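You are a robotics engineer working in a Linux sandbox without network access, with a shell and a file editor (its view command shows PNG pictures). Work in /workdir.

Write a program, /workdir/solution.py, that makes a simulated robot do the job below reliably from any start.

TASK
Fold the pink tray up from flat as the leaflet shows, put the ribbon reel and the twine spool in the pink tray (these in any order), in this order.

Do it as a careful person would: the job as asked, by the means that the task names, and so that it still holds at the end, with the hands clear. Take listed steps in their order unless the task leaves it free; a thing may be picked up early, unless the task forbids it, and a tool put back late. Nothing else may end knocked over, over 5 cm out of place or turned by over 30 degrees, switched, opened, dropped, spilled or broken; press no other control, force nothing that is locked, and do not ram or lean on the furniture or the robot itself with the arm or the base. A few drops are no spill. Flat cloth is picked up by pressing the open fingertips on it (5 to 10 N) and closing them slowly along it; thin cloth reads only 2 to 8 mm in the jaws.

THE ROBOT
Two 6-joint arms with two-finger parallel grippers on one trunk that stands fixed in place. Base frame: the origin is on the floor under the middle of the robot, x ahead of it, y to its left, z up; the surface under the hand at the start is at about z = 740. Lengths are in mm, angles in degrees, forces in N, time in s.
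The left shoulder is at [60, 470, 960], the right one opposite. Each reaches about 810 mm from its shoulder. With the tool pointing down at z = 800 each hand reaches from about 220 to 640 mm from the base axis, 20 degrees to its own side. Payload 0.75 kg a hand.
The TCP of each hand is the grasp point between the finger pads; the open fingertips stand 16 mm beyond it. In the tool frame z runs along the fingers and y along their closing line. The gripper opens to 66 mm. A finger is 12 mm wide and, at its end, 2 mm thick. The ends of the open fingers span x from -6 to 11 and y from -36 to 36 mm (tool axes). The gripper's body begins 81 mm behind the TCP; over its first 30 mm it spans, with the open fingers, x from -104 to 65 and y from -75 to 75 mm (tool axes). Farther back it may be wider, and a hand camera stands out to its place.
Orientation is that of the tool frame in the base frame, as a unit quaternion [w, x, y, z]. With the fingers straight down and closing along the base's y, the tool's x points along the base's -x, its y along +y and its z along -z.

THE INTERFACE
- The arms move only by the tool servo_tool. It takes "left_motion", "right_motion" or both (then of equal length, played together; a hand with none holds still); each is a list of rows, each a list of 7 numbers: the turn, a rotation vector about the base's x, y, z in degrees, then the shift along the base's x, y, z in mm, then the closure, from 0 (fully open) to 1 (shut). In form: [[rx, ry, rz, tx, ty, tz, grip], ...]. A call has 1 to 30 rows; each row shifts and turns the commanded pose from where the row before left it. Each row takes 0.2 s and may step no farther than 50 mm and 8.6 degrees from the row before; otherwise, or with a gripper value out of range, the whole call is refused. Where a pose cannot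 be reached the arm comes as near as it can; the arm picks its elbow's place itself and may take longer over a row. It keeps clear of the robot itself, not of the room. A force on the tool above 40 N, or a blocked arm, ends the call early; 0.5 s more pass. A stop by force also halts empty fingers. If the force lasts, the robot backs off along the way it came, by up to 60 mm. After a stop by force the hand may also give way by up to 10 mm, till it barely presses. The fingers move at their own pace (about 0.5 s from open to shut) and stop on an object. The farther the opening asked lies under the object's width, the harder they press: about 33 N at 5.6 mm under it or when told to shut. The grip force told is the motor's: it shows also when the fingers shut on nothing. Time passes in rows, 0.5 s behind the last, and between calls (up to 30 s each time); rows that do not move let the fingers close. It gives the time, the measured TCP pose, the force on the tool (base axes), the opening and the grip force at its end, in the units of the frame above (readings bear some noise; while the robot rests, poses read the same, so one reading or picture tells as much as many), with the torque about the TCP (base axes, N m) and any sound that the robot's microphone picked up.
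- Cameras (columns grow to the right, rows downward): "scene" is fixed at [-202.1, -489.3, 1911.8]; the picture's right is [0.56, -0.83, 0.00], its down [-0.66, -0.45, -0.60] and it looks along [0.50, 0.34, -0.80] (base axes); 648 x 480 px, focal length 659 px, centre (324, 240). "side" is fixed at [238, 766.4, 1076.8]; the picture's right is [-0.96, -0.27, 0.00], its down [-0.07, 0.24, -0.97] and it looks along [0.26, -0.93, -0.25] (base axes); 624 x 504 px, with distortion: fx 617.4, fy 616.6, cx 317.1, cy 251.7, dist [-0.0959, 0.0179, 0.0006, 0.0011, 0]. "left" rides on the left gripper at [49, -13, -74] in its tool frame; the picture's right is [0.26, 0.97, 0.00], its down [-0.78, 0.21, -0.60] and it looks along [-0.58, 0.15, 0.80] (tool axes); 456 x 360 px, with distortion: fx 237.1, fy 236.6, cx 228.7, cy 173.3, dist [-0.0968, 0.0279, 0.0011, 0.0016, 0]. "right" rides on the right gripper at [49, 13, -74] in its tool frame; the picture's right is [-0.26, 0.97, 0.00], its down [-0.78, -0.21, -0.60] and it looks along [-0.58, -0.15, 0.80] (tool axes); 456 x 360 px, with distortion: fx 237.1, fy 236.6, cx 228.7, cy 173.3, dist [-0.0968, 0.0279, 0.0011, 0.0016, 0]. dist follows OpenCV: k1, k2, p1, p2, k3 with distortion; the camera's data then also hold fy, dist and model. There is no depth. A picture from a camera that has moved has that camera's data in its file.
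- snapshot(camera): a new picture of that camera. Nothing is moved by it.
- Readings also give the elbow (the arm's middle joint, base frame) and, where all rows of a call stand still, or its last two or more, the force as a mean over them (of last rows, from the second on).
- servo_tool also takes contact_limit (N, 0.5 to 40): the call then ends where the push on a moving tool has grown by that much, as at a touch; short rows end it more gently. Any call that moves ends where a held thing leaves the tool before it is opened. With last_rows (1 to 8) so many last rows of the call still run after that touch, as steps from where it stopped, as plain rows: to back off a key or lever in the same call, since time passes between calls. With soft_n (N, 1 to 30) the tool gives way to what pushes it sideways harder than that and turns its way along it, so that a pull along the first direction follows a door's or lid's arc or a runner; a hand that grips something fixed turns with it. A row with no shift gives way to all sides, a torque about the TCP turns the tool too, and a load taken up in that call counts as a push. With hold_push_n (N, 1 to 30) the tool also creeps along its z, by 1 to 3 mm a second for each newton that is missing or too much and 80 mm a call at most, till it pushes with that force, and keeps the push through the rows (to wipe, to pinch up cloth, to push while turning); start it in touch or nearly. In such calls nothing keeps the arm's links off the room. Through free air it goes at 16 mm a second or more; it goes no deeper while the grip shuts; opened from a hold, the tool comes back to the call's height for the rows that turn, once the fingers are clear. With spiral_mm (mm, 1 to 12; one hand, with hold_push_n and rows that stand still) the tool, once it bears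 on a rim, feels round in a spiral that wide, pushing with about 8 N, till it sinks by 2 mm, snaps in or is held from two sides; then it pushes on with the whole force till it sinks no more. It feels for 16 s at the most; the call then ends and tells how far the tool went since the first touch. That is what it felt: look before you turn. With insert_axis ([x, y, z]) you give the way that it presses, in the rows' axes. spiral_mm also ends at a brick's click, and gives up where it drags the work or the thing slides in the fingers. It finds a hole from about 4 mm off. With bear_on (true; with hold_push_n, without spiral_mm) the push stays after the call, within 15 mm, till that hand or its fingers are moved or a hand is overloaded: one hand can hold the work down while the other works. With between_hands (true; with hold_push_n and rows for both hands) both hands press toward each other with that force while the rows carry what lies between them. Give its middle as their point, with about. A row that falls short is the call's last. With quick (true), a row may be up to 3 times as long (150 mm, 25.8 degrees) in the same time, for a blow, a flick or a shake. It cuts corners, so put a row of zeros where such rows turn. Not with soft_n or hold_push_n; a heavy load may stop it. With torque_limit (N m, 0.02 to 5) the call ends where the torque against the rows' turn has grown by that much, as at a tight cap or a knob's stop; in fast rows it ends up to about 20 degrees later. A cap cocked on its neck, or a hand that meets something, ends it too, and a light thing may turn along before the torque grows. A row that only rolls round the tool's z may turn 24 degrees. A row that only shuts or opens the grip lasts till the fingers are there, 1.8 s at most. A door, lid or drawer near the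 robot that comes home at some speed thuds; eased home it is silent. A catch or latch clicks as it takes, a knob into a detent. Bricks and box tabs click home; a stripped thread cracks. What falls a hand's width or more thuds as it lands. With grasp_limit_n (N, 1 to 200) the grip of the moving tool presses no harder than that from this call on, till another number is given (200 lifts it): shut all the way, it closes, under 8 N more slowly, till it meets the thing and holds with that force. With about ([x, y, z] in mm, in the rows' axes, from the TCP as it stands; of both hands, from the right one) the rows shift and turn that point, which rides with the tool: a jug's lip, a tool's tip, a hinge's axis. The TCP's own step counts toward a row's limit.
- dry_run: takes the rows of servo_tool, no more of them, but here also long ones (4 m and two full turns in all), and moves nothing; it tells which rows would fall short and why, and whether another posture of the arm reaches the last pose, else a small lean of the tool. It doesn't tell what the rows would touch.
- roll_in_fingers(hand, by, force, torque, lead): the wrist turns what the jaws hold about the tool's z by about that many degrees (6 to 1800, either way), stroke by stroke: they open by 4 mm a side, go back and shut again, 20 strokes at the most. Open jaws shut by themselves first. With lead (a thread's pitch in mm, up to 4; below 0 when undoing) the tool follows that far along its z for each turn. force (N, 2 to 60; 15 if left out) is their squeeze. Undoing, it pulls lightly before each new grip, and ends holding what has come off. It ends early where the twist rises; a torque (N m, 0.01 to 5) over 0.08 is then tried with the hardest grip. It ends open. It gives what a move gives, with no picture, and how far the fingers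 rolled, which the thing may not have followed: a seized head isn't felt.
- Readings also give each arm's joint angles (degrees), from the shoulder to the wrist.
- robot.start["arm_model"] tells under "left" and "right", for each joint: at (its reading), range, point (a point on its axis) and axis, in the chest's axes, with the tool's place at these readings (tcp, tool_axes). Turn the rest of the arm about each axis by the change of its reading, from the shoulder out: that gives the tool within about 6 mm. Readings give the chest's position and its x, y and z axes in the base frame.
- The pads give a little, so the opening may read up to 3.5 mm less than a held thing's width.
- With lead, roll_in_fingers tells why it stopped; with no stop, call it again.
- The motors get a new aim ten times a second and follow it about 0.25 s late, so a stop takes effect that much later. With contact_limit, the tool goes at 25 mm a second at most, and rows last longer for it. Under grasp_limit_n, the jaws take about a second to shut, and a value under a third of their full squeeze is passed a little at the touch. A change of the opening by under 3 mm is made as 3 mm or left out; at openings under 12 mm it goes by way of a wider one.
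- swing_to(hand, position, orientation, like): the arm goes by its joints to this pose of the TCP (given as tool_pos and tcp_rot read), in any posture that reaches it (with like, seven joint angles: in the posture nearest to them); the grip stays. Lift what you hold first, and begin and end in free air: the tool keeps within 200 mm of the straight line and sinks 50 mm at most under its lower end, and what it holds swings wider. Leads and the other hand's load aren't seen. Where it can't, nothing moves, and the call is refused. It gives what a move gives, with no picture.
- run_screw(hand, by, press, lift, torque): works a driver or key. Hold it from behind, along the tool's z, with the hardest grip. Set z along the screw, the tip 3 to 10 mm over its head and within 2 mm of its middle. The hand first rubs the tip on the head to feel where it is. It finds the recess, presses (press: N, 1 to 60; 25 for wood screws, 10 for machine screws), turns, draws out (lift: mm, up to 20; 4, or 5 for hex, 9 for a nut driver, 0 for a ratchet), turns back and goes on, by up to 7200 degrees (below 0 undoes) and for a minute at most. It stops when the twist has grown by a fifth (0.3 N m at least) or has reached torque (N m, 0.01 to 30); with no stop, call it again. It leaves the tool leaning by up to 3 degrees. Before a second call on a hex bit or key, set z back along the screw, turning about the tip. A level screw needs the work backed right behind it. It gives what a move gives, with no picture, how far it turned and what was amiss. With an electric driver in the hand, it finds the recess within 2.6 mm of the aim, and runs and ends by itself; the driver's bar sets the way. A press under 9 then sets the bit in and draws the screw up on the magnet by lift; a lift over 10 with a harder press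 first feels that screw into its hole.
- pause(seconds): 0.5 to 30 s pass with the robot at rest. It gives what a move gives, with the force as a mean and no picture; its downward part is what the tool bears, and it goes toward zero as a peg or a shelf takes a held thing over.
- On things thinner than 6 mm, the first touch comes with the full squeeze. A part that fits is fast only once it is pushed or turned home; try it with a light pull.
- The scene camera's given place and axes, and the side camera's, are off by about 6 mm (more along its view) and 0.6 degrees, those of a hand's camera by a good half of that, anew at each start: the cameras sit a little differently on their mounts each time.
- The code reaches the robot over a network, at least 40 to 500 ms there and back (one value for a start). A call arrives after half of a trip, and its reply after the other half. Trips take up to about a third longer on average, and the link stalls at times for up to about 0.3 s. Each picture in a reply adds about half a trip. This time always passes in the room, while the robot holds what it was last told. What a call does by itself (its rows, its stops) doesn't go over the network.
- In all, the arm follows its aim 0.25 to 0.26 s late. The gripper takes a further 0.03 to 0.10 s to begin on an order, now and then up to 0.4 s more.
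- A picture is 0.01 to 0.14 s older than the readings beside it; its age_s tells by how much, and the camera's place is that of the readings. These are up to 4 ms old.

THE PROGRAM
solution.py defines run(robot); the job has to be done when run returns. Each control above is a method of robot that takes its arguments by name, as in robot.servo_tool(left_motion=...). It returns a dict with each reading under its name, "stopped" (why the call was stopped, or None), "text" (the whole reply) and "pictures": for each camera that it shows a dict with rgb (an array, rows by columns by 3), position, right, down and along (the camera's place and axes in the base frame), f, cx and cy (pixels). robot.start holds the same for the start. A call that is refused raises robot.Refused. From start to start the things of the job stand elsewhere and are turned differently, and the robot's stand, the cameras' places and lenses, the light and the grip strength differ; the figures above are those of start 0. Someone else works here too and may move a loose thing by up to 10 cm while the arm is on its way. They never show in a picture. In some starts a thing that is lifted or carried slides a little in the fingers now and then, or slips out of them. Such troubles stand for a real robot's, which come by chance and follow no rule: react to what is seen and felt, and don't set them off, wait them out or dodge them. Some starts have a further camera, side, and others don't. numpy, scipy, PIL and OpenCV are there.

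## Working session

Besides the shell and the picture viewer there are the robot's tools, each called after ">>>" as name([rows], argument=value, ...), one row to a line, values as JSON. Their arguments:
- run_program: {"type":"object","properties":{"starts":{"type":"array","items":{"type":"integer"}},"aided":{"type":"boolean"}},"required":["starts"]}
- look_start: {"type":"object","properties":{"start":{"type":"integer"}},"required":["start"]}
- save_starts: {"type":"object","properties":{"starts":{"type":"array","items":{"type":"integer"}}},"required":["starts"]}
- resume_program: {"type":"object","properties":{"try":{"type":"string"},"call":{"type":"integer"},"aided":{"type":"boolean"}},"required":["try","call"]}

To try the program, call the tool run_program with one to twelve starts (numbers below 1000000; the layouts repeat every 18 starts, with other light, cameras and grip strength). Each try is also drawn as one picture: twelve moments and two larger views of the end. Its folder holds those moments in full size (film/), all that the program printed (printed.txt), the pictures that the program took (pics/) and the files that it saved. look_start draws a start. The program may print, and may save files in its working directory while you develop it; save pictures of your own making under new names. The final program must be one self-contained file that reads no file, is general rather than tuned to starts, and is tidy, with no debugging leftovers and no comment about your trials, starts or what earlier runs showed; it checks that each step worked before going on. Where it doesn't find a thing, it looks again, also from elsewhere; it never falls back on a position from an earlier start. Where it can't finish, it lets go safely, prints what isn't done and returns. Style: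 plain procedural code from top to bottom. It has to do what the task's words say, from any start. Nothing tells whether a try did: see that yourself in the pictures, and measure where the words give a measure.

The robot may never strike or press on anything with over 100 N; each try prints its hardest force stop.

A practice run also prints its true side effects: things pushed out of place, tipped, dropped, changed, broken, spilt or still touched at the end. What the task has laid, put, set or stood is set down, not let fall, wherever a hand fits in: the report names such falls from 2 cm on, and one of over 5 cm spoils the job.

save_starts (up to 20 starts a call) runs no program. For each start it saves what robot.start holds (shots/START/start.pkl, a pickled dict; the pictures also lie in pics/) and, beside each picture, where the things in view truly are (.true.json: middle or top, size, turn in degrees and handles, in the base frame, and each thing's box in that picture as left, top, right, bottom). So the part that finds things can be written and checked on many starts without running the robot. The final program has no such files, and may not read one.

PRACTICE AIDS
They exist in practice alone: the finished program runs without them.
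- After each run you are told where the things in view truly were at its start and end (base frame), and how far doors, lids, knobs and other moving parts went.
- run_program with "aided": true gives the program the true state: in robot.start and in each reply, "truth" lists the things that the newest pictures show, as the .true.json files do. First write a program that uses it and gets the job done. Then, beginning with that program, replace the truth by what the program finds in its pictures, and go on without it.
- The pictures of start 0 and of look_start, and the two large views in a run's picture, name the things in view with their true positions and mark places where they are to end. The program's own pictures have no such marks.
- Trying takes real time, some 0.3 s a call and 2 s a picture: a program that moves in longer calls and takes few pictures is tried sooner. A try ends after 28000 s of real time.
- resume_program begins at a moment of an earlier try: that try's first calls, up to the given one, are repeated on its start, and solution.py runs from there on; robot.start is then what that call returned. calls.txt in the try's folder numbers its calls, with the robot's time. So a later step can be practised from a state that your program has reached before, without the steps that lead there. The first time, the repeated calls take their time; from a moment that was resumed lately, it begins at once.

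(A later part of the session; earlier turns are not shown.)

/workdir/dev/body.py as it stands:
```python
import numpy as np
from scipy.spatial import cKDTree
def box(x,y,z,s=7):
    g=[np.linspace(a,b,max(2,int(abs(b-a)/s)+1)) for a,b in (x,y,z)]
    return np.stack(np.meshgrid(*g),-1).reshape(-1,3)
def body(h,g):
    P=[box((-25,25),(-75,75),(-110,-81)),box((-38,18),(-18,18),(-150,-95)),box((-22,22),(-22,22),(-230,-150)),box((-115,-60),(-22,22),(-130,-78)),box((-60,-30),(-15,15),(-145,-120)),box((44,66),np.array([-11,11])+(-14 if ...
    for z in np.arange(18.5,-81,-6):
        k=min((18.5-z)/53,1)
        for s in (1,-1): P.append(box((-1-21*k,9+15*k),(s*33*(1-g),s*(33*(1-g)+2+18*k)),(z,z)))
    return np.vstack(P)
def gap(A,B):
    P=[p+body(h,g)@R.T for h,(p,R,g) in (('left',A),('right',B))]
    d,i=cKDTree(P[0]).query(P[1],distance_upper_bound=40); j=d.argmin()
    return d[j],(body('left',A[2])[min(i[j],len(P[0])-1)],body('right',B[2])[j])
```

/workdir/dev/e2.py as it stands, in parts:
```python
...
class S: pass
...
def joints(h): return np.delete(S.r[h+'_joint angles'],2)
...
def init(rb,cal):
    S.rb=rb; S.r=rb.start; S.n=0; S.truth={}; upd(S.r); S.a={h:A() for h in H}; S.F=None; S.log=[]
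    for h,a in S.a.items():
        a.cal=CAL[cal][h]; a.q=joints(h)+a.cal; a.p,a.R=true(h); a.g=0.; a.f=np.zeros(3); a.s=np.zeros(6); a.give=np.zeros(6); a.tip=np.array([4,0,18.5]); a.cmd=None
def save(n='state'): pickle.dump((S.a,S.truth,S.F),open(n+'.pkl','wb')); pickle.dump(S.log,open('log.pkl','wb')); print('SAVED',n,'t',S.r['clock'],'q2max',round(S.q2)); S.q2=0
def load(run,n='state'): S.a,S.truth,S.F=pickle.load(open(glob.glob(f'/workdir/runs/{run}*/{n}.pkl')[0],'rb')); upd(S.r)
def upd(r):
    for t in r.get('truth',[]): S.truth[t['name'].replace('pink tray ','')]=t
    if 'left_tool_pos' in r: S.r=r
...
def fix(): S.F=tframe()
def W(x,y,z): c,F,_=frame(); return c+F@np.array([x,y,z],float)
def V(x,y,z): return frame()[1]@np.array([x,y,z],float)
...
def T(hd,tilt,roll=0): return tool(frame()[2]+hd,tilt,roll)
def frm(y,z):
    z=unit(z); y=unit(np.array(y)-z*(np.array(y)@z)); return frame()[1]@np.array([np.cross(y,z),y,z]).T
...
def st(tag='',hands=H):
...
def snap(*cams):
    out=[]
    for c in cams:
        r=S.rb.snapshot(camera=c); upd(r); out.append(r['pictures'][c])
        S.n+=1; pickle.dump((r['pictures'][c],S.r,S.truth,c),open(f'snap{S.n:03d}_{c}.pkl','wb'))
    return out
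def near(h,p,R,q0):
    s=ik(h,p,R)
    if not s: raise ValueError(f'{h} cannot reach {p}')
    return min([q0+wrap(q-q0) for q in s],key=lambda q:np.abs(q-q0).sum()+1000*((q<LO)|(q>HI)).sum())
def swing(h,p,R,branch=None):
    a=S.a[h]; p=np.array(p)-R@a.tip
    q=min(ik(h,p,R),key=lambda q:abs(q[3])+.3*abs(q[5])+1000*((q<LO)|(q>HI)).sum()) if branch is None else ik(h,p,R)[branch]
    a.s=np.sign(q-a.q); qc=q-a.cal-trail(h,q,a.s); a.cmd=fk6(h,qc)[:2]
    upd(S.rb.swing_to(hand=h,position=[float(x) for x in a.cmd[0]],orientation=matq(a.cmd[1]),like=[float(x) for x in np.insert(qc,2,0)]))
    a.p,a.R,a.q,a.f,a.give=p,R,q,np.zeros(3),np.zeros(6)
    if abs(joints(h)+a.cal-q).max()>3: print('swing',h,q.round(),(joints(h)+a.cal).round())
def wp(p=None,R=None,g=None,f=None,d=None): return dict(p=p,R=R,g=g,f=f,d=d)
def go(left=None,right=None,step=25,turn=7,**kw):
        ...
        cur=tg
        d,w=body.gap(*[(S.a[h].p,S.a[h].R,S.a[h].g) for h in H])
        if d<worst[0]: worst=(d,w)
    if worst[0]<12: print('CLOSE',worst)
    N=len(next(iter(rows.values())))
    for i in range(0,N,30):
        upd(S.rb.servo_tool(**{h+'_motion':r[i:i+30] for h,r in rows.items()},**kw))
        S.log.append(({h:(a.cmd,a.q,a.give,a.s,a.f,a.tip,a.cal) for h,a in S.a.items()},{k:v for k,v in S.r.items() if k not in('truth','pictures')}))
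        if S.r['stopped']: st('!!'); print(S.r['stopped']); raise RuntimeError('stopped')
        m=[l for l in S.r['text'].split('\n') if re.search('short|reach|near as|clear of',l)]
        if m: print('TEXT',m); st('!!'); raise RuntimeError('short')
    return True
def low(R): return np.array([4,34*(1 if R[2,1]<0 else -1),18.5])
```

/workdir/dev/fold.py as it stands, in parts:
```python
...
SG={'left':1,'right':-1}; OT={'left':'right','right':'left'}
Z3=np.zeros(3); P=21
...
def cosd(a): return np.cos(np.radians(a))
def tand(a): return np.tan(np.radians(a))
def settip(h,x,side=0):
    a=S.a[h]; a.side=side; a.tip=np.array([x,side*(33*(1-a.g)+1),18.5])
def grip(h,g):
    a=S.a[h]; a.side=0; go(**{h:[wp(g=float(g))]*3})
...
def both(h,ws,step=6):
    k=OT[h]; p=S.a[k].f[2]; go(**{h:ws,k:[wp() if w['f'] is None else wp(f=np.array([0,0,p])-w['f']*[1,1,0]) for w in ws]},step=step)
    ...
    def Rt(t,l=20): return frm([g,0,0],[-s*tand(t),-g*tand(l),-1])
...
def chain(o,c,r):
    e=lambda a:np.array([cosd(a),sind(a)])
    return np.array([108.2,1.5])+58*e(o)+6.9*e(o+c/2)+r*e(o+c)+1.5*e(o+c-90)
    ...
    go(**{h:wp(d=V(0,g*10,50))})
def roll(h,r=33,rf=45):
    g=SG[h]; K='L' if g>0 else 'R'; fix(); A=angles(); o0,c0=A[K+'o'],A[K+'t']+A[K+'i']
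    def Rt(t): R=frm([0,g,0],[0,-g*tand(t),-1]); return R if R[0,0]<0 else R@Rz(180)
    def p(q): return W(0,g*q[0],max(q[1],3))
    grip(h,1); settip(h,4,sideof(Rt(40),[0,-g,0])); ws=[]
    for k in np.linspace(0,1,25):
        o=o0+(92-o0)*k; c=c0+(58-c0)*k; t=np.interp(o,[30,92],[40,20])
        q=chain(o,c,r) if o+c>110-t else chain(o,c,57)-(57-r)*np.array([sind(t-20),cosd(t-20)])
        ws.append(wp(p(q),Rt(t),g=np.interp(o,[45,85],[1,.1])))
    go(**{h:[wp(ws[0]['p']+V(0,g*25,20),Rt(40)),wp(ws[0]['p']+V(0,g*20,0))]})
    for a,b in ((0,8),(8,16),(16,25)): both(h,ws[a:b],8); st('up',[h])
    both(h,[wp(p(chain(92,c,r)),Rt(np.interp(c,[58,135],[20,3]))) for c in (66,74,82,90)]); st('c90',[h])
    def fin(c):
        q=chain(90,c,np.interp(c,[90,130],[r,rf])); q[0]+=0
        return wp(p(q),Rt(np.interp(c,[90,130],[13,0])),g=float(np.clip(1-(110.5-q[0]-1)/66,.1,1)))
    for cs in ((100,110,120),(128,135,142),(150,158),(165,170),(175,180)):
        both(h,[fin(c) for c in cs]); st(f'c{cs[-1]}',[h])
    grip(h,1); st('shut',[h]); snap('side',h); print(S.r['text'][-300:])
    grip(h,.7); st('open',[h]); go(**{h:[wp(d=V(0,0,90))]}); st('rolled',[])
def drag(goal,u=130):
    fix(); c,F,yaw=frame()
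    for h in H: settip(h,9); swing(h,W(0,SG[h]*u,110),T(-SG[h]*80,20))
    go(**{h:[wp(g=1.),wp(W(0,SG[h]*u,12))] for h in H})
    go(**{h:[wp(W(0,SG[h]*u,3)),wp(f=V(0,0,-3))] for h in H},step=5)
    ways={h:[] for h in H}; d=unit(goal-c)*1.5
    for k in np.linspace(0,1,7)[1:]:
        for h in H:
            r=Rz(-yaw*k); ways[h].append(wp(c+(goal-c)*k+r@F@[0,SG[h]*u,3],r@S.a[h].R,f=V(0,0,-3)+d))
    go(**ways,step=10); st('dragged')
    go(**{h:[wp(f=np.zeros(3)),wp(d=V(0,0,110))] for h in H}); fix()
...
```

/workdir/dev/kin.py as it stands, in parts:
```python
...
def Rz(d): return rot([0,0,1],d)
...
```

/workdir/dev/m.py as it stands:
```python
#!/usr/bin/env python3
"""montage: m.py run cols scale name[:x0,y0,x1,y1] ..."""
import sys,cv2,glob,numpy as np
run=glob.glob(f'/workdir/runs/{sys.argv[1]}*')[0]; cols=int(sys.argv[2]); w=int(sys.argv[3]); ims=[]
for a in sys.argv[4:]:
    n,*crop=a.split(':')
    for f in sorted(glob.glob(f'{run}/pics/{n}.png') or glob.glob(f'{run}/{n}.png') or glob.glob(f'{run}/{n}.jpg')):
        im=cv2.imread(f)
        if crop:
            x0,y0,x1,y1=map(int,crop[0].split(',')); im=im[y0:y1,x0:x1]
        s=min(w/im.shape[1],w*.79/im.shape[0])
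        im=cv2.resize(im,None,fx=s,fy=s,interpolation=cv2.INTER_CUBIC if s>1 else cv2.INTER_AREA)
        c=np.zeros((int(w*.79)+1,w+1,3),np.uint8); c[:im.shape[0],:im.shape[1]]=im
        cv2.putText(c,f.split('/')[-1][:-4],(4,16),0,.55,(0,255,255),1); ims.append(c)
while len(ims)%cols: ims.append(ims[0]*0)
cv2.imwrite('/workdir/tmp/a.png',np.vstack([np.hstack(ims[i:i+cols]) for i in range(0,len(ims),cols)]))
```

View /workdir/tmp/a.png

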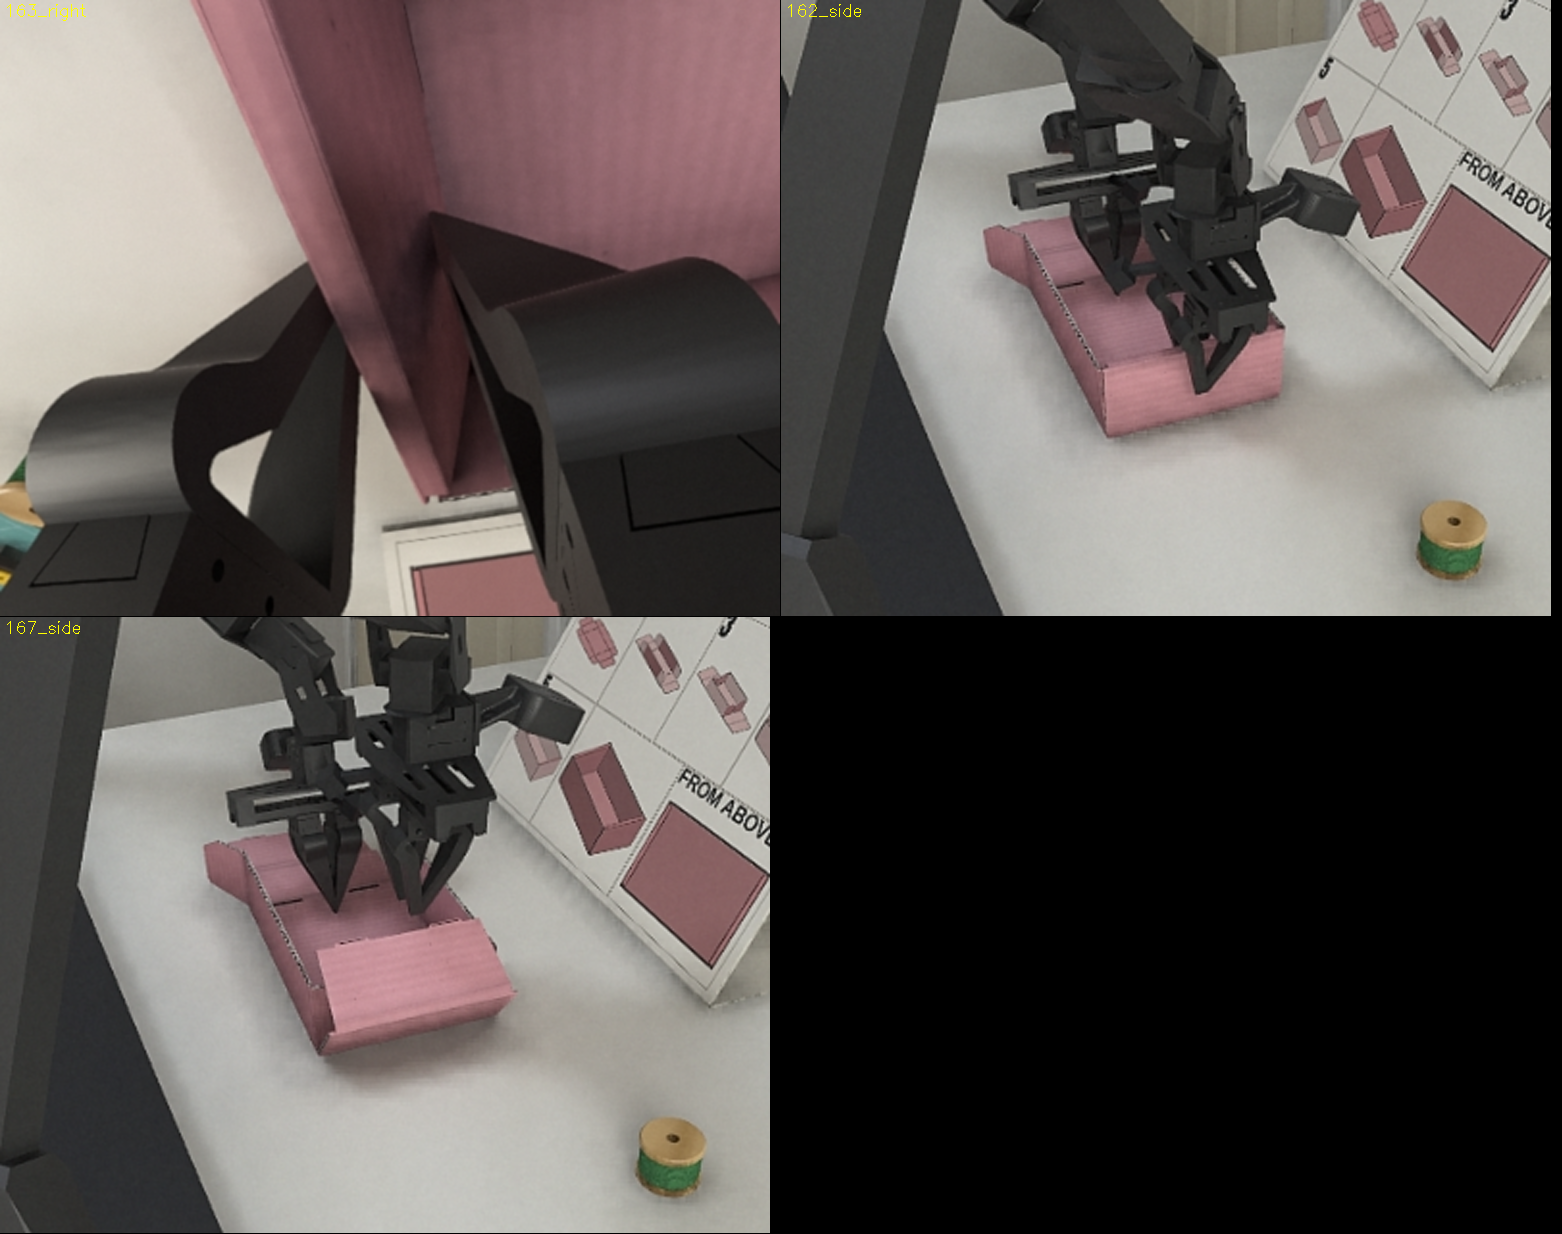

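```bash
cd /workdir; python3 - <<'E'
s=open('dev/fold.py').read()
a=s.index("    def fin(c):"); b=s.index("def drag(")
s=s[:a]+'''    def fin(c):
        q=chain(90,c,np.interp(c,[90,120],[r,rf]))+[0,np.interp(c,[120,160],[0,up])]; t=np.interp(c,[90,150],[13,tf])
        gap=(110.5-q[0])*cosd(t)+max(-t,0)*np.radians(1)*(61-q[1])-1
        return wp(p(q),Rt(t),g=float(np.clip(1-gap/66,.1,1)))
    for cs in ((100,110,120),(128,135,142),(150,158),(165,170),(175,180)):
        both(h,[fin(c) for c in cs]); st(f'c{cs[-1]}',[h])
    grip(h,1); st('shut',[h]); snap(h)
    both(h,[wp(R=Rt(tf/2))]); st('half',[h])
    both(h,[wp(R=Rt(0))]); st('upright',[h])
    both(h,[wp(f=V(0,0,-10))]); st('down',[h]); snap(h)
    both(h,[wp(f=Z3)])
    grip(h,.45); st('open',[h]); go(**{h:[wp(d=V(0,-g*12,0)),wp(d=V(0,0,90))]}); st('rolled',[])
'''+s[b:]
s=s.replace("def roll(h,r=33,rf=45):","def roll(h,r=33,rf=42,up=3,tf=-20):")
open('dev/fold.py','w').write(s)
E
cat > solution.py <<'E'
import sys; sys.path.insert(0,'/workdir/dev')
from fold import *
def run(robot):
    init(robot,9); load('038','c'); fix()
    roll('right'); snap('side'); save('d')
E
```

```text
(no output)
```

>>> resume_program(try="038_start9", call=111, aided=true)

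```text
start 9: the program ran to its end; ended at 388 s after 21 calls; force stops 0; side effects: ct box is still touched; picture: runs/039_start9/film.png
truly, at the start (base frame, mm): pink tray middle [352.0, 71.0, 741.0], turned -97.0 degrees; ribbon reel middle [463.0, 372.0, 750.0], turned -128.0 degrees; pink tray inside top [356.0, 70.0, 743.0], turned -97.0 degrees; twine spool middle [458.0, -329.0, 755.0], turned 75.0 degrees; pink tray right inner wall middle [326.0, -129.0, 741.0], turned to 0.0 degrees (shut 90.0, open 0.0); pink tray right wall top middle [330.0, -97.0, 741.0], turned to 0.0 degrees (shut 90.0, open 0.0); pink tray right outer wall middle [334.0, -65.0, 741.0], turned to 0.0 degrees (shut 90.0, open 0.0); pink tray right back ear middle [428.0, -75.0, 741.0], turned to 0.0 degrees (shut 90.0, open 0.0); pink tray right front ear middle [241.0, -50.0, 741.0], turned to 0.0 degrees (shut 90.0, open 0.0); pink tray left outer wall middle [370.0, 207.0, 741.0], turned to 0.0 degrees (shut 90.0, open 0.0); pink tray left front ear middle [276.0, 217.0, 741.0], turned to 0.0 degrees (shut 90.0, open 0.0); pink tray front wall middle [257.0, 83.0, 741.0], turned to 0.0 degrees (shut 90.0, open 0.0); pink tray back wall middle [447.0, 59.0, 741.0], turned to 0.0 degrees (shut 90.0, open 0.0); pink tray left wall top middle [374.0, 239.0, 741.0], turned to 0.0 degrees (shut 90.0, open 0.0); pink tray left inner wall middle [378.0, 271.0, 741.0], turned to 0.0 degrees (shut 90.0, open 0.0); pink tray left back ear middle [463.0, 192.0, 741.0], turned to 0.0 degrees (shut 90.0, open 0.0)
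truly, at the end (base frame, mm): pink tray middle [385.0, -24.0, 741.0], turned -94.0 degrees; ribbon reel middle [463.0, 372.0, 750.0], turned -128.0 degrees; pink tray inside top [389.0, -24.0, 743.0], turned -94.0 degrees; twine spool middle [458.0, -329.0, 755.0], turned 75.0 degrees; pink tray left outer wall middle [393.0, 114.0, 742.0], turned to 0.0 degrees (shut 90.0, open 0.0); pink tray right inner wall middle [377.0, -138.0, 799.0], turned to 66.8 degrees (shut 90.0, open 0.0); pink tray right wall top middle [375.0, -167.0, 790.0], turned to 51.1 degrees (shut 90.0, open 0.0); pink tray left wall top middle [395.0, 146.0, 742.0], turned to 0.1 degrees (shut 90.0, open 0.0); pink tray left front ear middle [313.0, 113.0, 768.0], turned to -23.1 degrees (shut 90.0, open 0.0); pink tray front wall middle [316.0, -19.0, 771.0], turned to 85.9 degrees (shut 90.0, open 0.0); pink tray back wall middle [453.0, -28.0, 771.0], turned to 86.0 degrees (shut 90.0, open 0.0); pink tray right front ear middle [339.0, -129.0, 771.0], turned to 84.1 degrees (shut 90.0, open 0.0); pink tray right outer wall middle [377.0, -150.0, 764.0], turned to 51.7 degrees (shut 90.0, open 0.0); pink tray left inner wall middle [397.0, 178.0, 742.0], turned to 0.0 degrees (shut 90.0, open 0.0); card tray leaflet middle [700.0, 0.0, 873.0], turned -94.0 degrees; foam sticker f middle [540.0, -473.0, 754.0], turned -90.0 degrees
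truly, parts that move: pink tray right inner wall turns from 90 (shut) to 0 (open) degrees: 0 at the start, 0 to 118.6 on the way, 66.8 at the end; pink tray right wall top turns from 90 (shut) to 0 (open) degrees: 0 at the start, 0 to 98.6 on the way, 51.1 at the end; pink tray right outer wall turns from 90 (shut) to 0 (open) degrees: 0 at the start, 0 to 90.6 on the way, 51.7 at the end; pink tray right back ear turns from 90 (shut) to 0 (open) degrees: 0 at the start, -45.5 to 153.2 on the way, 84.1 at the end; pink tray right front ear turns from 90 (shut) to 0 (open) degrees: 0 at the start, -47.1 to 154.4 on the way, 84.1 at the end; pink tray left outer wall turns from 90 (shut) to 0 (open) degrees: 0 at the start, 0 to 0 on the way, 0 at the end; pink tray left front ear turns from 90 (shut) to 0 (open) degrees: 0 at the start, -47.1 to 0 on the way, -23.1 at the end; pink tray front wall turns from 90 (shut) to 0 (open) degrees: 0 at the start, 0 to 151.4 on the way, 85.9 at the end
up t364 @384,-24,741 y-94 Ri=14 Ro=16 Rt=32 eLf=-41 eLn=-23 eRf=80 eRn=81 f=83 n=82 |r [2 -189 58] e[1.8 -1.1 -0.2] F[1 -1 -6]
up t367 @384,-24,741 y-94 Ri=17 Ro=50 Rt=38 eLf=-41 eLn=-23 eRf=81 eRn=81 f=83 n=82 |r [3 -138 89] e[3.1 -2.7 -0.3] F[-5 -7 2] g18.0
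up t369 @384,-24,741 y-94 Ri=18 Ro=90 Rt=39 eLf=-41 eLn=-23 eRf=90 eRn=91 f=83 n=82 |r [4 -74 86] e[4.4 0.5 3.1] F[-4 -6 4] g58.5
c90 t371 @384,-24,741 y-94 Ri=20 Ro=90 Rt=63 eLf=-41 eLn=-23 eRf=90 eRn=92 f=83 n=82 |r [4 -66 69] e[4.5 2.1 4.8] F[-4 -6 4] g58.8
c120 t373 @384,-24,741 y-94 Ri=31 Ro=91 Rt=82 eLf=-41 eLn=-23 eRf=92 eRn=95 f=84 n=84 |r [5 -66 47] e[5 -0.5 3.7] F[-4 -7 6] g45.0
c142 t374 @384,-24,741 y-94 Ri=39 Ro=90 Rt=93 eLf=-41 eLn=-23 eRf=91 eRn=93 f=85 n=85 |r [5 -73 36] e[5.1 1.6 4.6] F[-2 -8 5] g42.0
c158 t375 @384,-24,741 y-94 Ri=42 Ro=90 Rt=98 eLf=-41 eLn=-23 eRf=90 eRn=90 f=86 n=86 |r [5 -80 34] e[5.1 4.5 9.1] F[5 8 -1] g36.3
c170 t376 @384,-24,741 y-94 Ri=60 Ro=90 Rt=99 eLf=-41 eLn=-23 eRf=90 eRn=90 f=86 n=86 |r [4 -88 30] e[3.5 4.3 7.8] F[6 11 0] g27.9
c180 t378 @384,-24,741 y-94 Ri=71 Ro=90 Rt=90 eLf=-41 eLn=-23 eRf=90 eRn=90 f=86 n=86 |r [2 -92 31] e[2.2 8.1 10.2] F[5 10 2] g25.2
shut t380 @385,-24,741 y-94 Ri=111 Ro=90 Rt=69 eLf=-41 eLn=-23 eRf=90 eRn=90 f=86 n=86 |r [3 -97 32] e[3 2.6 11.3] F[0 1 12] g14.1
half t381 @385,-24,741 y-94 Ri=115 Ro=90 Rt=65 eLf=-41 eLn=-23 eRf=90 eRn=90 f=86 n=86 |r [3 -95 34] e[2.6 4.9 13.1] F[2 4 7] g9.6
upright t382 @385,-24,741 y-94 Ri=119 Ro=90 Rt=61 eLf=-41 eLn=-23 eRf=90 eRn=90 f=86 n=86 |r [3 -94 35] e[2.9 6.2 15 ] F[2 3 10] g8.1
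down t383 @385,-24,741 y-94 Ri=119 Ro=90 Rt=61 eLf=-41 eLn=-23 eRf=90 eRn=90 f=86 n=86 |r [2 -93 36] e[2.3 6.3 15 ] F[-4 -3 24] g8.1
open t386 @385,-24,741 y-94 Ri=96 Ro=88 Rt=64 eLf=-41 eLn=-23 eRf=89 eRn=89 f=86 n=86 |r [1 -95 28] e[1.3 4.7 7.6] F[-1 0 4] g36.3
rolled t388 @385,-24,741 y-94 Ri=67 Ro=52 Rt=51 eLf=-41 eLn=-23 eRf=84 eRn=84 f=86 n=86
SAVED d t 387.9 q2max 49
```

```bash
cd /workdir; ls runs | tail -3; tail -22 runs/039_start9/calls.txt | tr '\n' ';'; ls runs/039_start9/pics; python3 dev/m.py 039 2 700 '*_right'
```

```text
037_start9
038_start9
039_start9
111 356.5 s servo_tool;112 357.9 s servo_tool;113 359.6 s servo_tool;114 363.7 s servo_tool;115 366.6 s servo_tool;116 369.2 s servo_tool;117 370.8 s servo_tool;118 372.9 s servo_tool;119 374.2 s servo_tool;120 375.3 s servo_tool;121 376.4 s servo_tool;122 378.1 s servo_tool;123 379.6 s servo_tool;124 379.8 s snapshot;125 381.1 s servo_tool;126 382.2 s servo_tool;127 383.3 s servo_tool;128 383.5 s snapshot;129 384.7 s servo_tool;130 386.2 s servo_tool;131 387.9 s servo_tool;132 388.1 s snapshot;164_right.json
164_right.png
169_right.json
169_right.png
173_side.json
173_side.png
```

View /workdir/tmp/a.png

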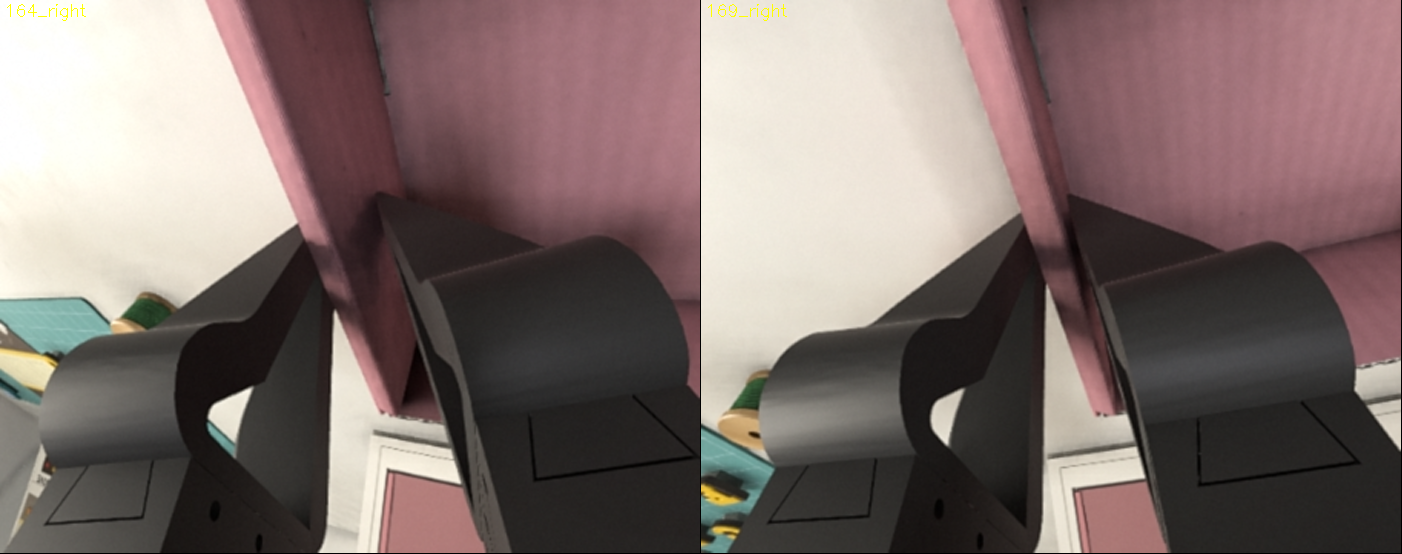

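```bash
cd /workdir; python3 - <<'E'
s=open('dev/e2.py').read()
s=s.replace("def upd(r):","""def keep():
    with open('states.pkl','ab') as f: pickle.dump((S.r['clock'],S.a,S.truth,S.F),f)
def resume(rb,run,cal=9):
    init(rb,cal); f=open(glob.glob(f'/workdir/runs/{run}*/states.pkl')[0],'rb')
    while True:
        try: e=pickle.load(f)
        except EOFError: break
        if e[0]<=S.r['clock']+.3: S.a,S.truth,S.F=e[1:]
    upd(S.r)
def upd(r):""")
s=s.replace("    if abs(joints(h)+a.cal-q).max()>3:","    keep()\n    if abs(joints(h)+a.cal-q).max()>3:")
s=s.replace("        if S.r['stopped']: st('!!')","        keep()\n        for l in S.r['text'].split('\\n'):\n            if re.search('click|sound|heard|thud',l): print('HEARD',l)\n        if S.r['stopped']: st('!!')")
open('dev/e2.py','w').write(s)
s=open('dev/fold.py').read()
a=s.index("    grip(h,1); st('shut',[h]); snap(h)"); b=s.index("def drag(")
s=s[:a]+'''    grip(h,1); st('shut',[h])
def rt(h,t): g=SG[h]; R=frm([0,g,0],[0,-g*tand(t),-1]); return R if R[0,0]<0 else R@Rz(180)
'''+s[b:]
s=s.replace("for a,b in ((0,8),(8,16),(16,25)): both(h,ws[a:b],8); st('up',[h])","both(h,ws,8); st('up',[h])")
open('dev/fold.py','w').write(s)
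E
cat > solution.py <<'E'
import sys; sys.path.insert(0,'/workdir/dev')
from fold import *
def run(robot):
    init(robot,9); load('038','c'); fix(); h='right'
    roll(h)
    go(right=[wp()]*3,grasp_limit_n=6); st('light',[h]); print(S.r['right_gripper_force'])
    for i in range(3):
        go(right=[wp(d=V(0,0,-4))]*1+[wp()]); st('down',[h])
    grip(h,.45); st('open',[h]); go(right=[wp(d=V(0,0,90))]); st('rolled',[]); snap('side')
E
```

```text
(no output)
```

>>> resume_program(try="038_start9", call=111, aided=true)

```text
start 9: the program ran to its end; ended at 389 s after 18 calls; force stops 0; side effects: ct box is still touched; picture: runs/040_start9/film.png
truly, at the start (base frame, mm): pink tray middle [352.0, 71.0, 741.0], turned -97.0 degrees; ribbon reel middle [463.0, 372.0, 750.0], turned -128.0 degrees; pink tray inside top [356.0, 70.0, 743.0], turned -97.0 degrees; twine spool middle [458.0, -329.0, 755.0], turned 75.0 degrees; pink tray right inner wall middle [326.0, -129.0, 741.0], turned to 0.0 degrees (shut 90.0, open 0.0); pink tray right wall top middle [330.0, -97.0, 741.0], turned to 0.0 degrees (shut 90.0, open 0.0); pink tray right outer wall middle [334.0, -65.0, 741.0], turned to 0.0 degrees (shut 90.0, open 0.0); pink tray right back ear middle [428.0, -75.0, 741.0], turned to 0.0 degrees (shut 90.0, open 0.0); pink tray right front ear middle [241.0, -50.0, 741.0], turned to 0.0 degrees (shut 90.0, open 0.0); pink tray left outer wall middle [370.0, 207.0, 741.0], turned to 0.0 degrees (shut 90.0, open 0.0); pink tray left front ear middle [276.0, 217.0, 741.0], turned to 0.0 degrees (shut 90.0, open 0.0); pink tray front wall middle [257.0, 83.0, 741.0], turned to 0.0 degrees (shut 90.0, open 0.0); pink tray back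 wall middle [447.0, 59.0, 741.0], turned to 0.0 degrees (shut 90.0, open 0.0); pink tray left wall top middle [374.0, 239.0, 741.0], turned to 0.0 degrees (shut 90.0, open 0.0); pink tray left inner wall middle [378.0, 271.0, 741.0], turned to 0.0 degrees (shut 90.0, open 0.0); pink tray left back ear middle [463.0, 192.0, 741.0], turned to 0.0 degrees (shut 90.0, open 0.0)
truly, at the end (base frame, mm): pink tray middle [385.0, -24.0, 741.0], turned -94.0 degrees; ribbon reel middle [463.0, 372.0, 750.0], turned -128.0 degrees; pink tray inside top [389.0, -24.0, 743.0], turned -94.0 degrees; twine spool middle [458.0, -329.0, 755.0], turned 75.0 degrees; pink tray right wall top middle [378.0, -129.0, 800.0], turned to 79.9 degrees (shut 90.0, open 0.0); pink tray left outer wall middle [393.0, 114.0, 742.0], turned to 0.1 degrees (shut 90.0, open 0.0); pink tray right inner wall middle [378.0, -125.0, 772.0], turned to 99.3 degrees (shut 90.0, open 0.0); pink tray right outer wall middle [378.0, -132.0, 771.0], turned to 89.6 degrees (shut 90.0, open 0.0); pink tray left wall top middle [395.0, 146.0, 742.0], turned to 0.1 degrees (shut 90.0, open 0.0); pink tray left front ear middle [314.0, 113.0, 769.0], turned to -23.1 degrees (shut 90.0, open 0.0); pink tray left back ear middle [480.0, 98.0, 768.0], turned to -41.1 degrees (shut 90.0, open 0.0); pink tray front wall middle [317.0, -19.0, 771.0], turned to 87.6 degrees (shut 90.0, open 0.0); pink tray back wall middle [452.0, -28.0, 771.0], turned to 87.8 degrees (shut 90.0, open 0.0); pink tray left inner wall middle [397.0, 178.0, 742.0], turned to 0.0 degrees (shut 90.0, open 0.0); card tray leaflet middle [700.0, 0.0, 873.0], turned -94.0 degrees; foam sticker f middle [540.0, -473.0, 754.0], turned -90.0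 degrees
truly, parts that move: pink tray right inner wall turns from 90 (shut) to 0 (open) degrees: 0 at the start, 0 to 111.4 on the way, 99.3 at the end; pink tray right wall top turns from 90 (shut) to 0 (open) degrees: 0 at the start, 0 to 98.8 on the way, 79.9 at the end; pink tray right outer wall turns from 90 (shut) to 0 (open) degrees: 0 at the start, 0 to 90.6 on the way, 89.6 at the end; pink tray right back ear turns from 90 (shut) to 0 (open) degrees: 0 at the start, 0 to 92.1 on the way, 89.6 at the end; pink tray right front ear turns from 90 (shut) to 0 (open) degrees: 0 at the start, 0 to 94.7 on the way, 89.6 at the end; pink tray left outer wall turns from 90 (shut) to 0 (open) degrees: 0 at the start, 0 to 0.1 on the way, 0.1 at the end; pink tray left front ear turns from 90 (shut) to 0 (open) degrees: 0 at the start, -23.1 to 0 on the way, -23.1 at the end; pink tray front wall turns from 90 (shut) to 0 (open) degrees: 0 at the start, 0 to 87.6 on the way, 87.6 at the end
up t368 @384,-24,741 y-94 Ri=18 Ro=90 Rt=39 eLf=-41 eLn=-23 eRf=90 eRn=90 f=83 n=82 |r [3 -74 86] e[3.5 0.6 3 ] F[-3 -6 3] g58.8
c90 t370 @384,-24,741 y-94 Ri=21 Ro=90 Rt=62 eLf=-41 eLn=-23 eRf=90 eRn=92 f=83 n=82 |r [4 -67 69] e[4.4 1.3 4.1] F[-4 -6 4] g58.8
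c120 t372 @384,-24,741 y-94 Ri=29 Ro=91 Rt=83 eLf=-41 eLn=-23 eRf=92 eRn=95 f=84 n=84 |r [5 -65 47] e[4.9 -0.1 3.8] F[-4 -9 4] g45.0
c142 t373 @384,-24,741 y-94 Ri=39 Ro=90 Rt=93 eLf=-41 eLn=-23 eRf=91 eRn=92 f=85 n=85 |r [5 -73 36] e[5.3 1.4 5.1] F[-3 -7 5] g42.0
c158 t375 @384,-24,741 y-94 Ri=42 Ro=90 Rt=98 eLf=-41 eLn=-23 eRf=90 eRn=90 f=86 n=86 |r [5 -79 34] e[4.5 4.9 9 ] F[6 8 0] g36.6
c170 t376 @384,-24,741 y-94 Ri=56 Ro=90 Rt=99 eLf=-41 eLn=-23 eRf=90 eRn=90 f=86 n=86 |r [4 -88 30] e[3.9 4.9 8.3] F[4 8 0] g29.4
c180 t377 @384,-24,741 y-94 Ri=70 Ro=90 Rt=91 eLf=-41 eLn=-23 eRf=90 eRn=90 f=86 n=86 |r [4 -92 32] e[4 7.5 11.3] F[5 10 4] g24.6
shut t379 @385,-24,741 y-94 Ri=111 Ro=90 Rt=69 eLf=-41 eLn=-23 eRf=90 eRn=90 f=86 n=86 |r [4 -97 33] e[4.1 2.7 12.4] F[-5 -7 10] g13.8
light t380 @385,-24,741 y-94 Ri=107 Ro=90 Rt=73 eLf=-41 eLn=-23 eRf=90 eRn=90 f=86 n=86 |r [4 -97 33] e[4.4 3.2 12.8] F[-3 -4 8] g14.4
7.4
HEARD heard: click, click
down t382 @385,-24,741 y-94 Ri=101 Ro=90 Rt=80 eLf=-41 eLn=-23 eRf=90 eRn=90 f=86 n=86 |r [5 -97 32] e[4.8 3.1 15 ] F[-4 -6 12] g15.0 heard: click, click
down t384 @385,-24,741 y-94 Ri=100 Ro=90 Rt=80 eLf=-41 eLn=-23 eRf=90 eRn=90 f=87 n=86 |r [5 -97 28] e[5.1 2.4 16 ] F[-3 -4 13] g15.6
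down t385 @385,-24,741 y-94 Ri=100 Ro=90 Rt=80 eLf=-41 eLn=-23 eRf=90 eRn=90 f=87 n=87 |r [6 -98 25] e[5.7 2.1 16.1] F[-2 -4 14] g16.8
open t387 @385,-24,741 y-94 Ri=99 Ro=90 Rt=80 eLf=-41 eLn=-23 eRf=90 eRn=90 f=88 n=88 |r [4 -97 15] e[4.2 2.8 6.8] F[0 -0 3] g36.6
rolled t388 @385,-24,741 y-94 Ri=99 Ro=90 Rt=80 eLf=-41 eLn=-23 eRf=90 eRn=90 f=88 n=88
```

```bash
cd /workdir; tail -3 runs/040_start9/calls.txt; cat > solution.py <<'E'
import sys; sys.path.insert(0,'/workdir/dev')
from fold import *
def run(robot):
    resume(robot,'040'); fix(); h='right'
    go(right=[wp()],grasp_limit_n=200); grip(h,1); settip(h,4)
    R=T(90,0,0); R=R if abs(near(h,S.a[h].p,R,S.a[h].q)[5])<150 else R@Rz(180)
    go(right=[wp(W(0,-103,90),R),wp(W(0,-103,66))])
    for f in (0,5,10,15,20):
        go(right=[wp(W(0,-103,61),f=V(0,0,-f)),wp()],step=5); st(f'press{f}',[h])
    snap('side')
    go(right=[wp(f=Z3),wp(d=V(0,0,90))]); st('rolled',[]); snap('side','right')
E
```

```text
127 386.7 s servo_tool
128 388.2 s servo_tool
129 388.4 s snapshot
```

>>> resume_program(try="040_start9", call=128, aided=true)

```text
start 9: the program ran to its end; ended at 403 s after 12 calls; force stops 0; side effects: ct box is still touched; picture: runs/041_start9/film.png
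truly, at the start (base frame, mm): pink tray middle [352.0, 71.0, 741.0], turned -97.0 degrees; ribbon reel middle [463.0, 372.0, 750.0], turned -128.0 degrees; pink tray inside top [356.0, 70.0, 743.0], turned -97.0 degrees; twine spool middle [458.0, -329.0, 755.0], turned 75.0 degrees; pink tray right inner wall middle [326.0, -129.0, 741.0], turned to 0.0 degrees (shut 90.0, open 0.0); pink tray right wall top middle [330.0, -97.0, 741.0], turned to 0.0 degrees (shut 90.0, open 0.0); pink tray right outer wall middle [334.0, -65.0, 741.0], turned to 0.0 degrees (shut 90.0, open 0.0); pink tray right back ear middle [428.0, -75.0, 741.0], turned to 0.0 degrees (shut 90.0, open 0.0); pink tray right front ear middle [241.0, -50.0, 741.0], turned to 0.0 degrees (shut 90.0, open 0.0); pink tray left outer wall middle [370.0, 207.0, 741.0], turned to 0.0 degrees (shut 90.0, open 0.0); pink tray left front ear middle [276.0, 217.0, 741.0], turned to 0.0 degrees (shut 90.0, open 0.0); pink tray front wall middle [257.0, 83.0, 741.0], turned to 0.0 degrees (shut 90.0, open 0.0); pink tray back wall middle [447.0, 59.0, 741.0], turned to 0.0 degrees (shut 90.0, open 0.0); pink tray left wall top middle [374.0, 239.0, 741.0], turned to 0.0 degrees (shut 90.0, open 0.0); pink tray left inner wall middle [378.0, 271.0, 741.0], turned to 0.0 degrees (shut 90.0, open 0.0); pink tray left back ear middle [463.0, 192.0, 741.0], turned to 0.0 degrees (shut 90.0, open 0.0)
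truly, at the end (base frame, mm): pink tray middle [385.0, -24.0, 741.0], turned -94.0 degrees; ribbon reel middle [463.0, 372.0, 750.0], turned -128.0 degrees; pink tray inside top [389.0, -24.0, 743.0], turned -94.0 degrees; twine spool middle [458.0, -329.0, 755.0], turned 75.0 degrees; pink tray left outer wall middle [393.0, 114.0, 742.0], turned to 0.1 degrees (shut 90.0, open 0.0); pink tray left wall top middle [395.0, 146.0, 742.0], turned to 0.1 degrees (shut 90.0, open 0.0); pink tray left front ear middle [314.0, 113.0, 769.0], turned to -23.1 degrees (shut 90.0, open 0.0); pink tray left back ear middle [480.0, 98.0, 769.0], turned to -41.1 degrees (shut 90.0, open 0.0); pink tray front wall middle [317.0, -19.0, 771.0], turned to 88.0 degrees (shut 90.0, open 0.0); pink tray back wall middle [452.0, -28.0, 771.0], turned to 88.1 degrees (shut 90.0, open 0.0); pink tray right wall top middle [378.0, -129.0, 800.0], turned to 90.0 degrees (shut 90.0, open 0.0); pink tray left inner wall middle [397.0, 178.0, 742.0], turned to 0.0 degrees (shut 90.0, open 0.0); pink tray right outer wall middle [378.0, -132.0, 771.0], turned to 89.5 degrees (shut 90.0, open 0.0); card tray leaflet middle [700.0, 0.0, 873.0], turned -94.0 degrees; foam sticker f middle [540.0, -473.0, 754.0], turned -90.0 degrees
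truly, parts that move: pink tray right inner wall turns from 90 (shut) to 0 (open) degrees: 0 at the start, 0 to 111.4 on the way, 89.3 at the end; pink tray right wall top turns from 90 (shut) to 0 (open) degrees: 0 at the start, 0 to 98.8 on the way, 90 at the end; pink tray right outer wall turns from 90 (shut) to 0 (open) degrees: 0 at the start, 0 to 90.6 on the way, 89.5 at the end; pink tray right back ear turns from 90 (shut) to 0 (open) degrees: 0 at the start, 0 to 92.1 on the way, 89.6 at the end; pink tray right front ear turns from 90 (shut) to 0 (open) degrees: 0 at the start, 0 to 94.7 on the way, 89.6 at the end; pink tray left outer wall turns from 90 (shut) to 0 (open) degrees: 0 at the start, 0 to 0.1 on the way, 0.1 at the end; pink tray left front ear turns from 90 (shut) to 0 (open) degrees: 0 at the start, -23.1 to 0 on the way, -23.1 at the end; pink tray front wall turns from 90 (shut) to 0 (open) degrees: 0 at the start, 0 to 88 on the way, 88 at the end
press0 t396 @385,-24,741 y-94 Ri=99 Ro=90 Rt=80 eLf=-41 eLn=-23 eRf=90 eRn=90 f=88 n=88 |r [1 -102 63] e[0.6 0.6 2 ] F[-1 -0 1]
press5 t397 @385,-24,741 y-94 Ri=99 Ro=90 Rt=80 eLf=-41 eLn=-23 eRf=90 eRn=90 f=88 n=88 |r [1 -102 63] e[0.6 0.6 2 ] F[-1 -1 5]
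press10 t398 @385,-24,741 y-94 Ri=99 Ro=90 Rt=80 eLf=-41 eLn=-23 eRf=90 eRn=90 f=88 n=88 |r [1 -102 63] e[0.6 0.6 2 ] F[-1 0 11]
press15 t399 @385,-24,741 y-94 Ri=90 Ro=90 Rt=89 eLf=-41 eLn=-23 eRf=90 eRn=90 f=88 n=88 |r [1 -102 62] e[0.9 1.4 1.2] F[-2 -1 15]
press20 t400 @385,-24,741 y-94 Ri=89 Ro=90 Rt=90 eLf=-41 eLn=-23 eRf=90 eRn=90 f=88 n=88 |r [1 -102 62] e[0.7 1.2 1.2] F[-1 -3 21]
rolled t403 @385,-24,741 y-94 Ri=89 Ro=90 Rt=90 eLf=-41 eLn=-23 eRf=90 eRn=90 f=88 n=88
```

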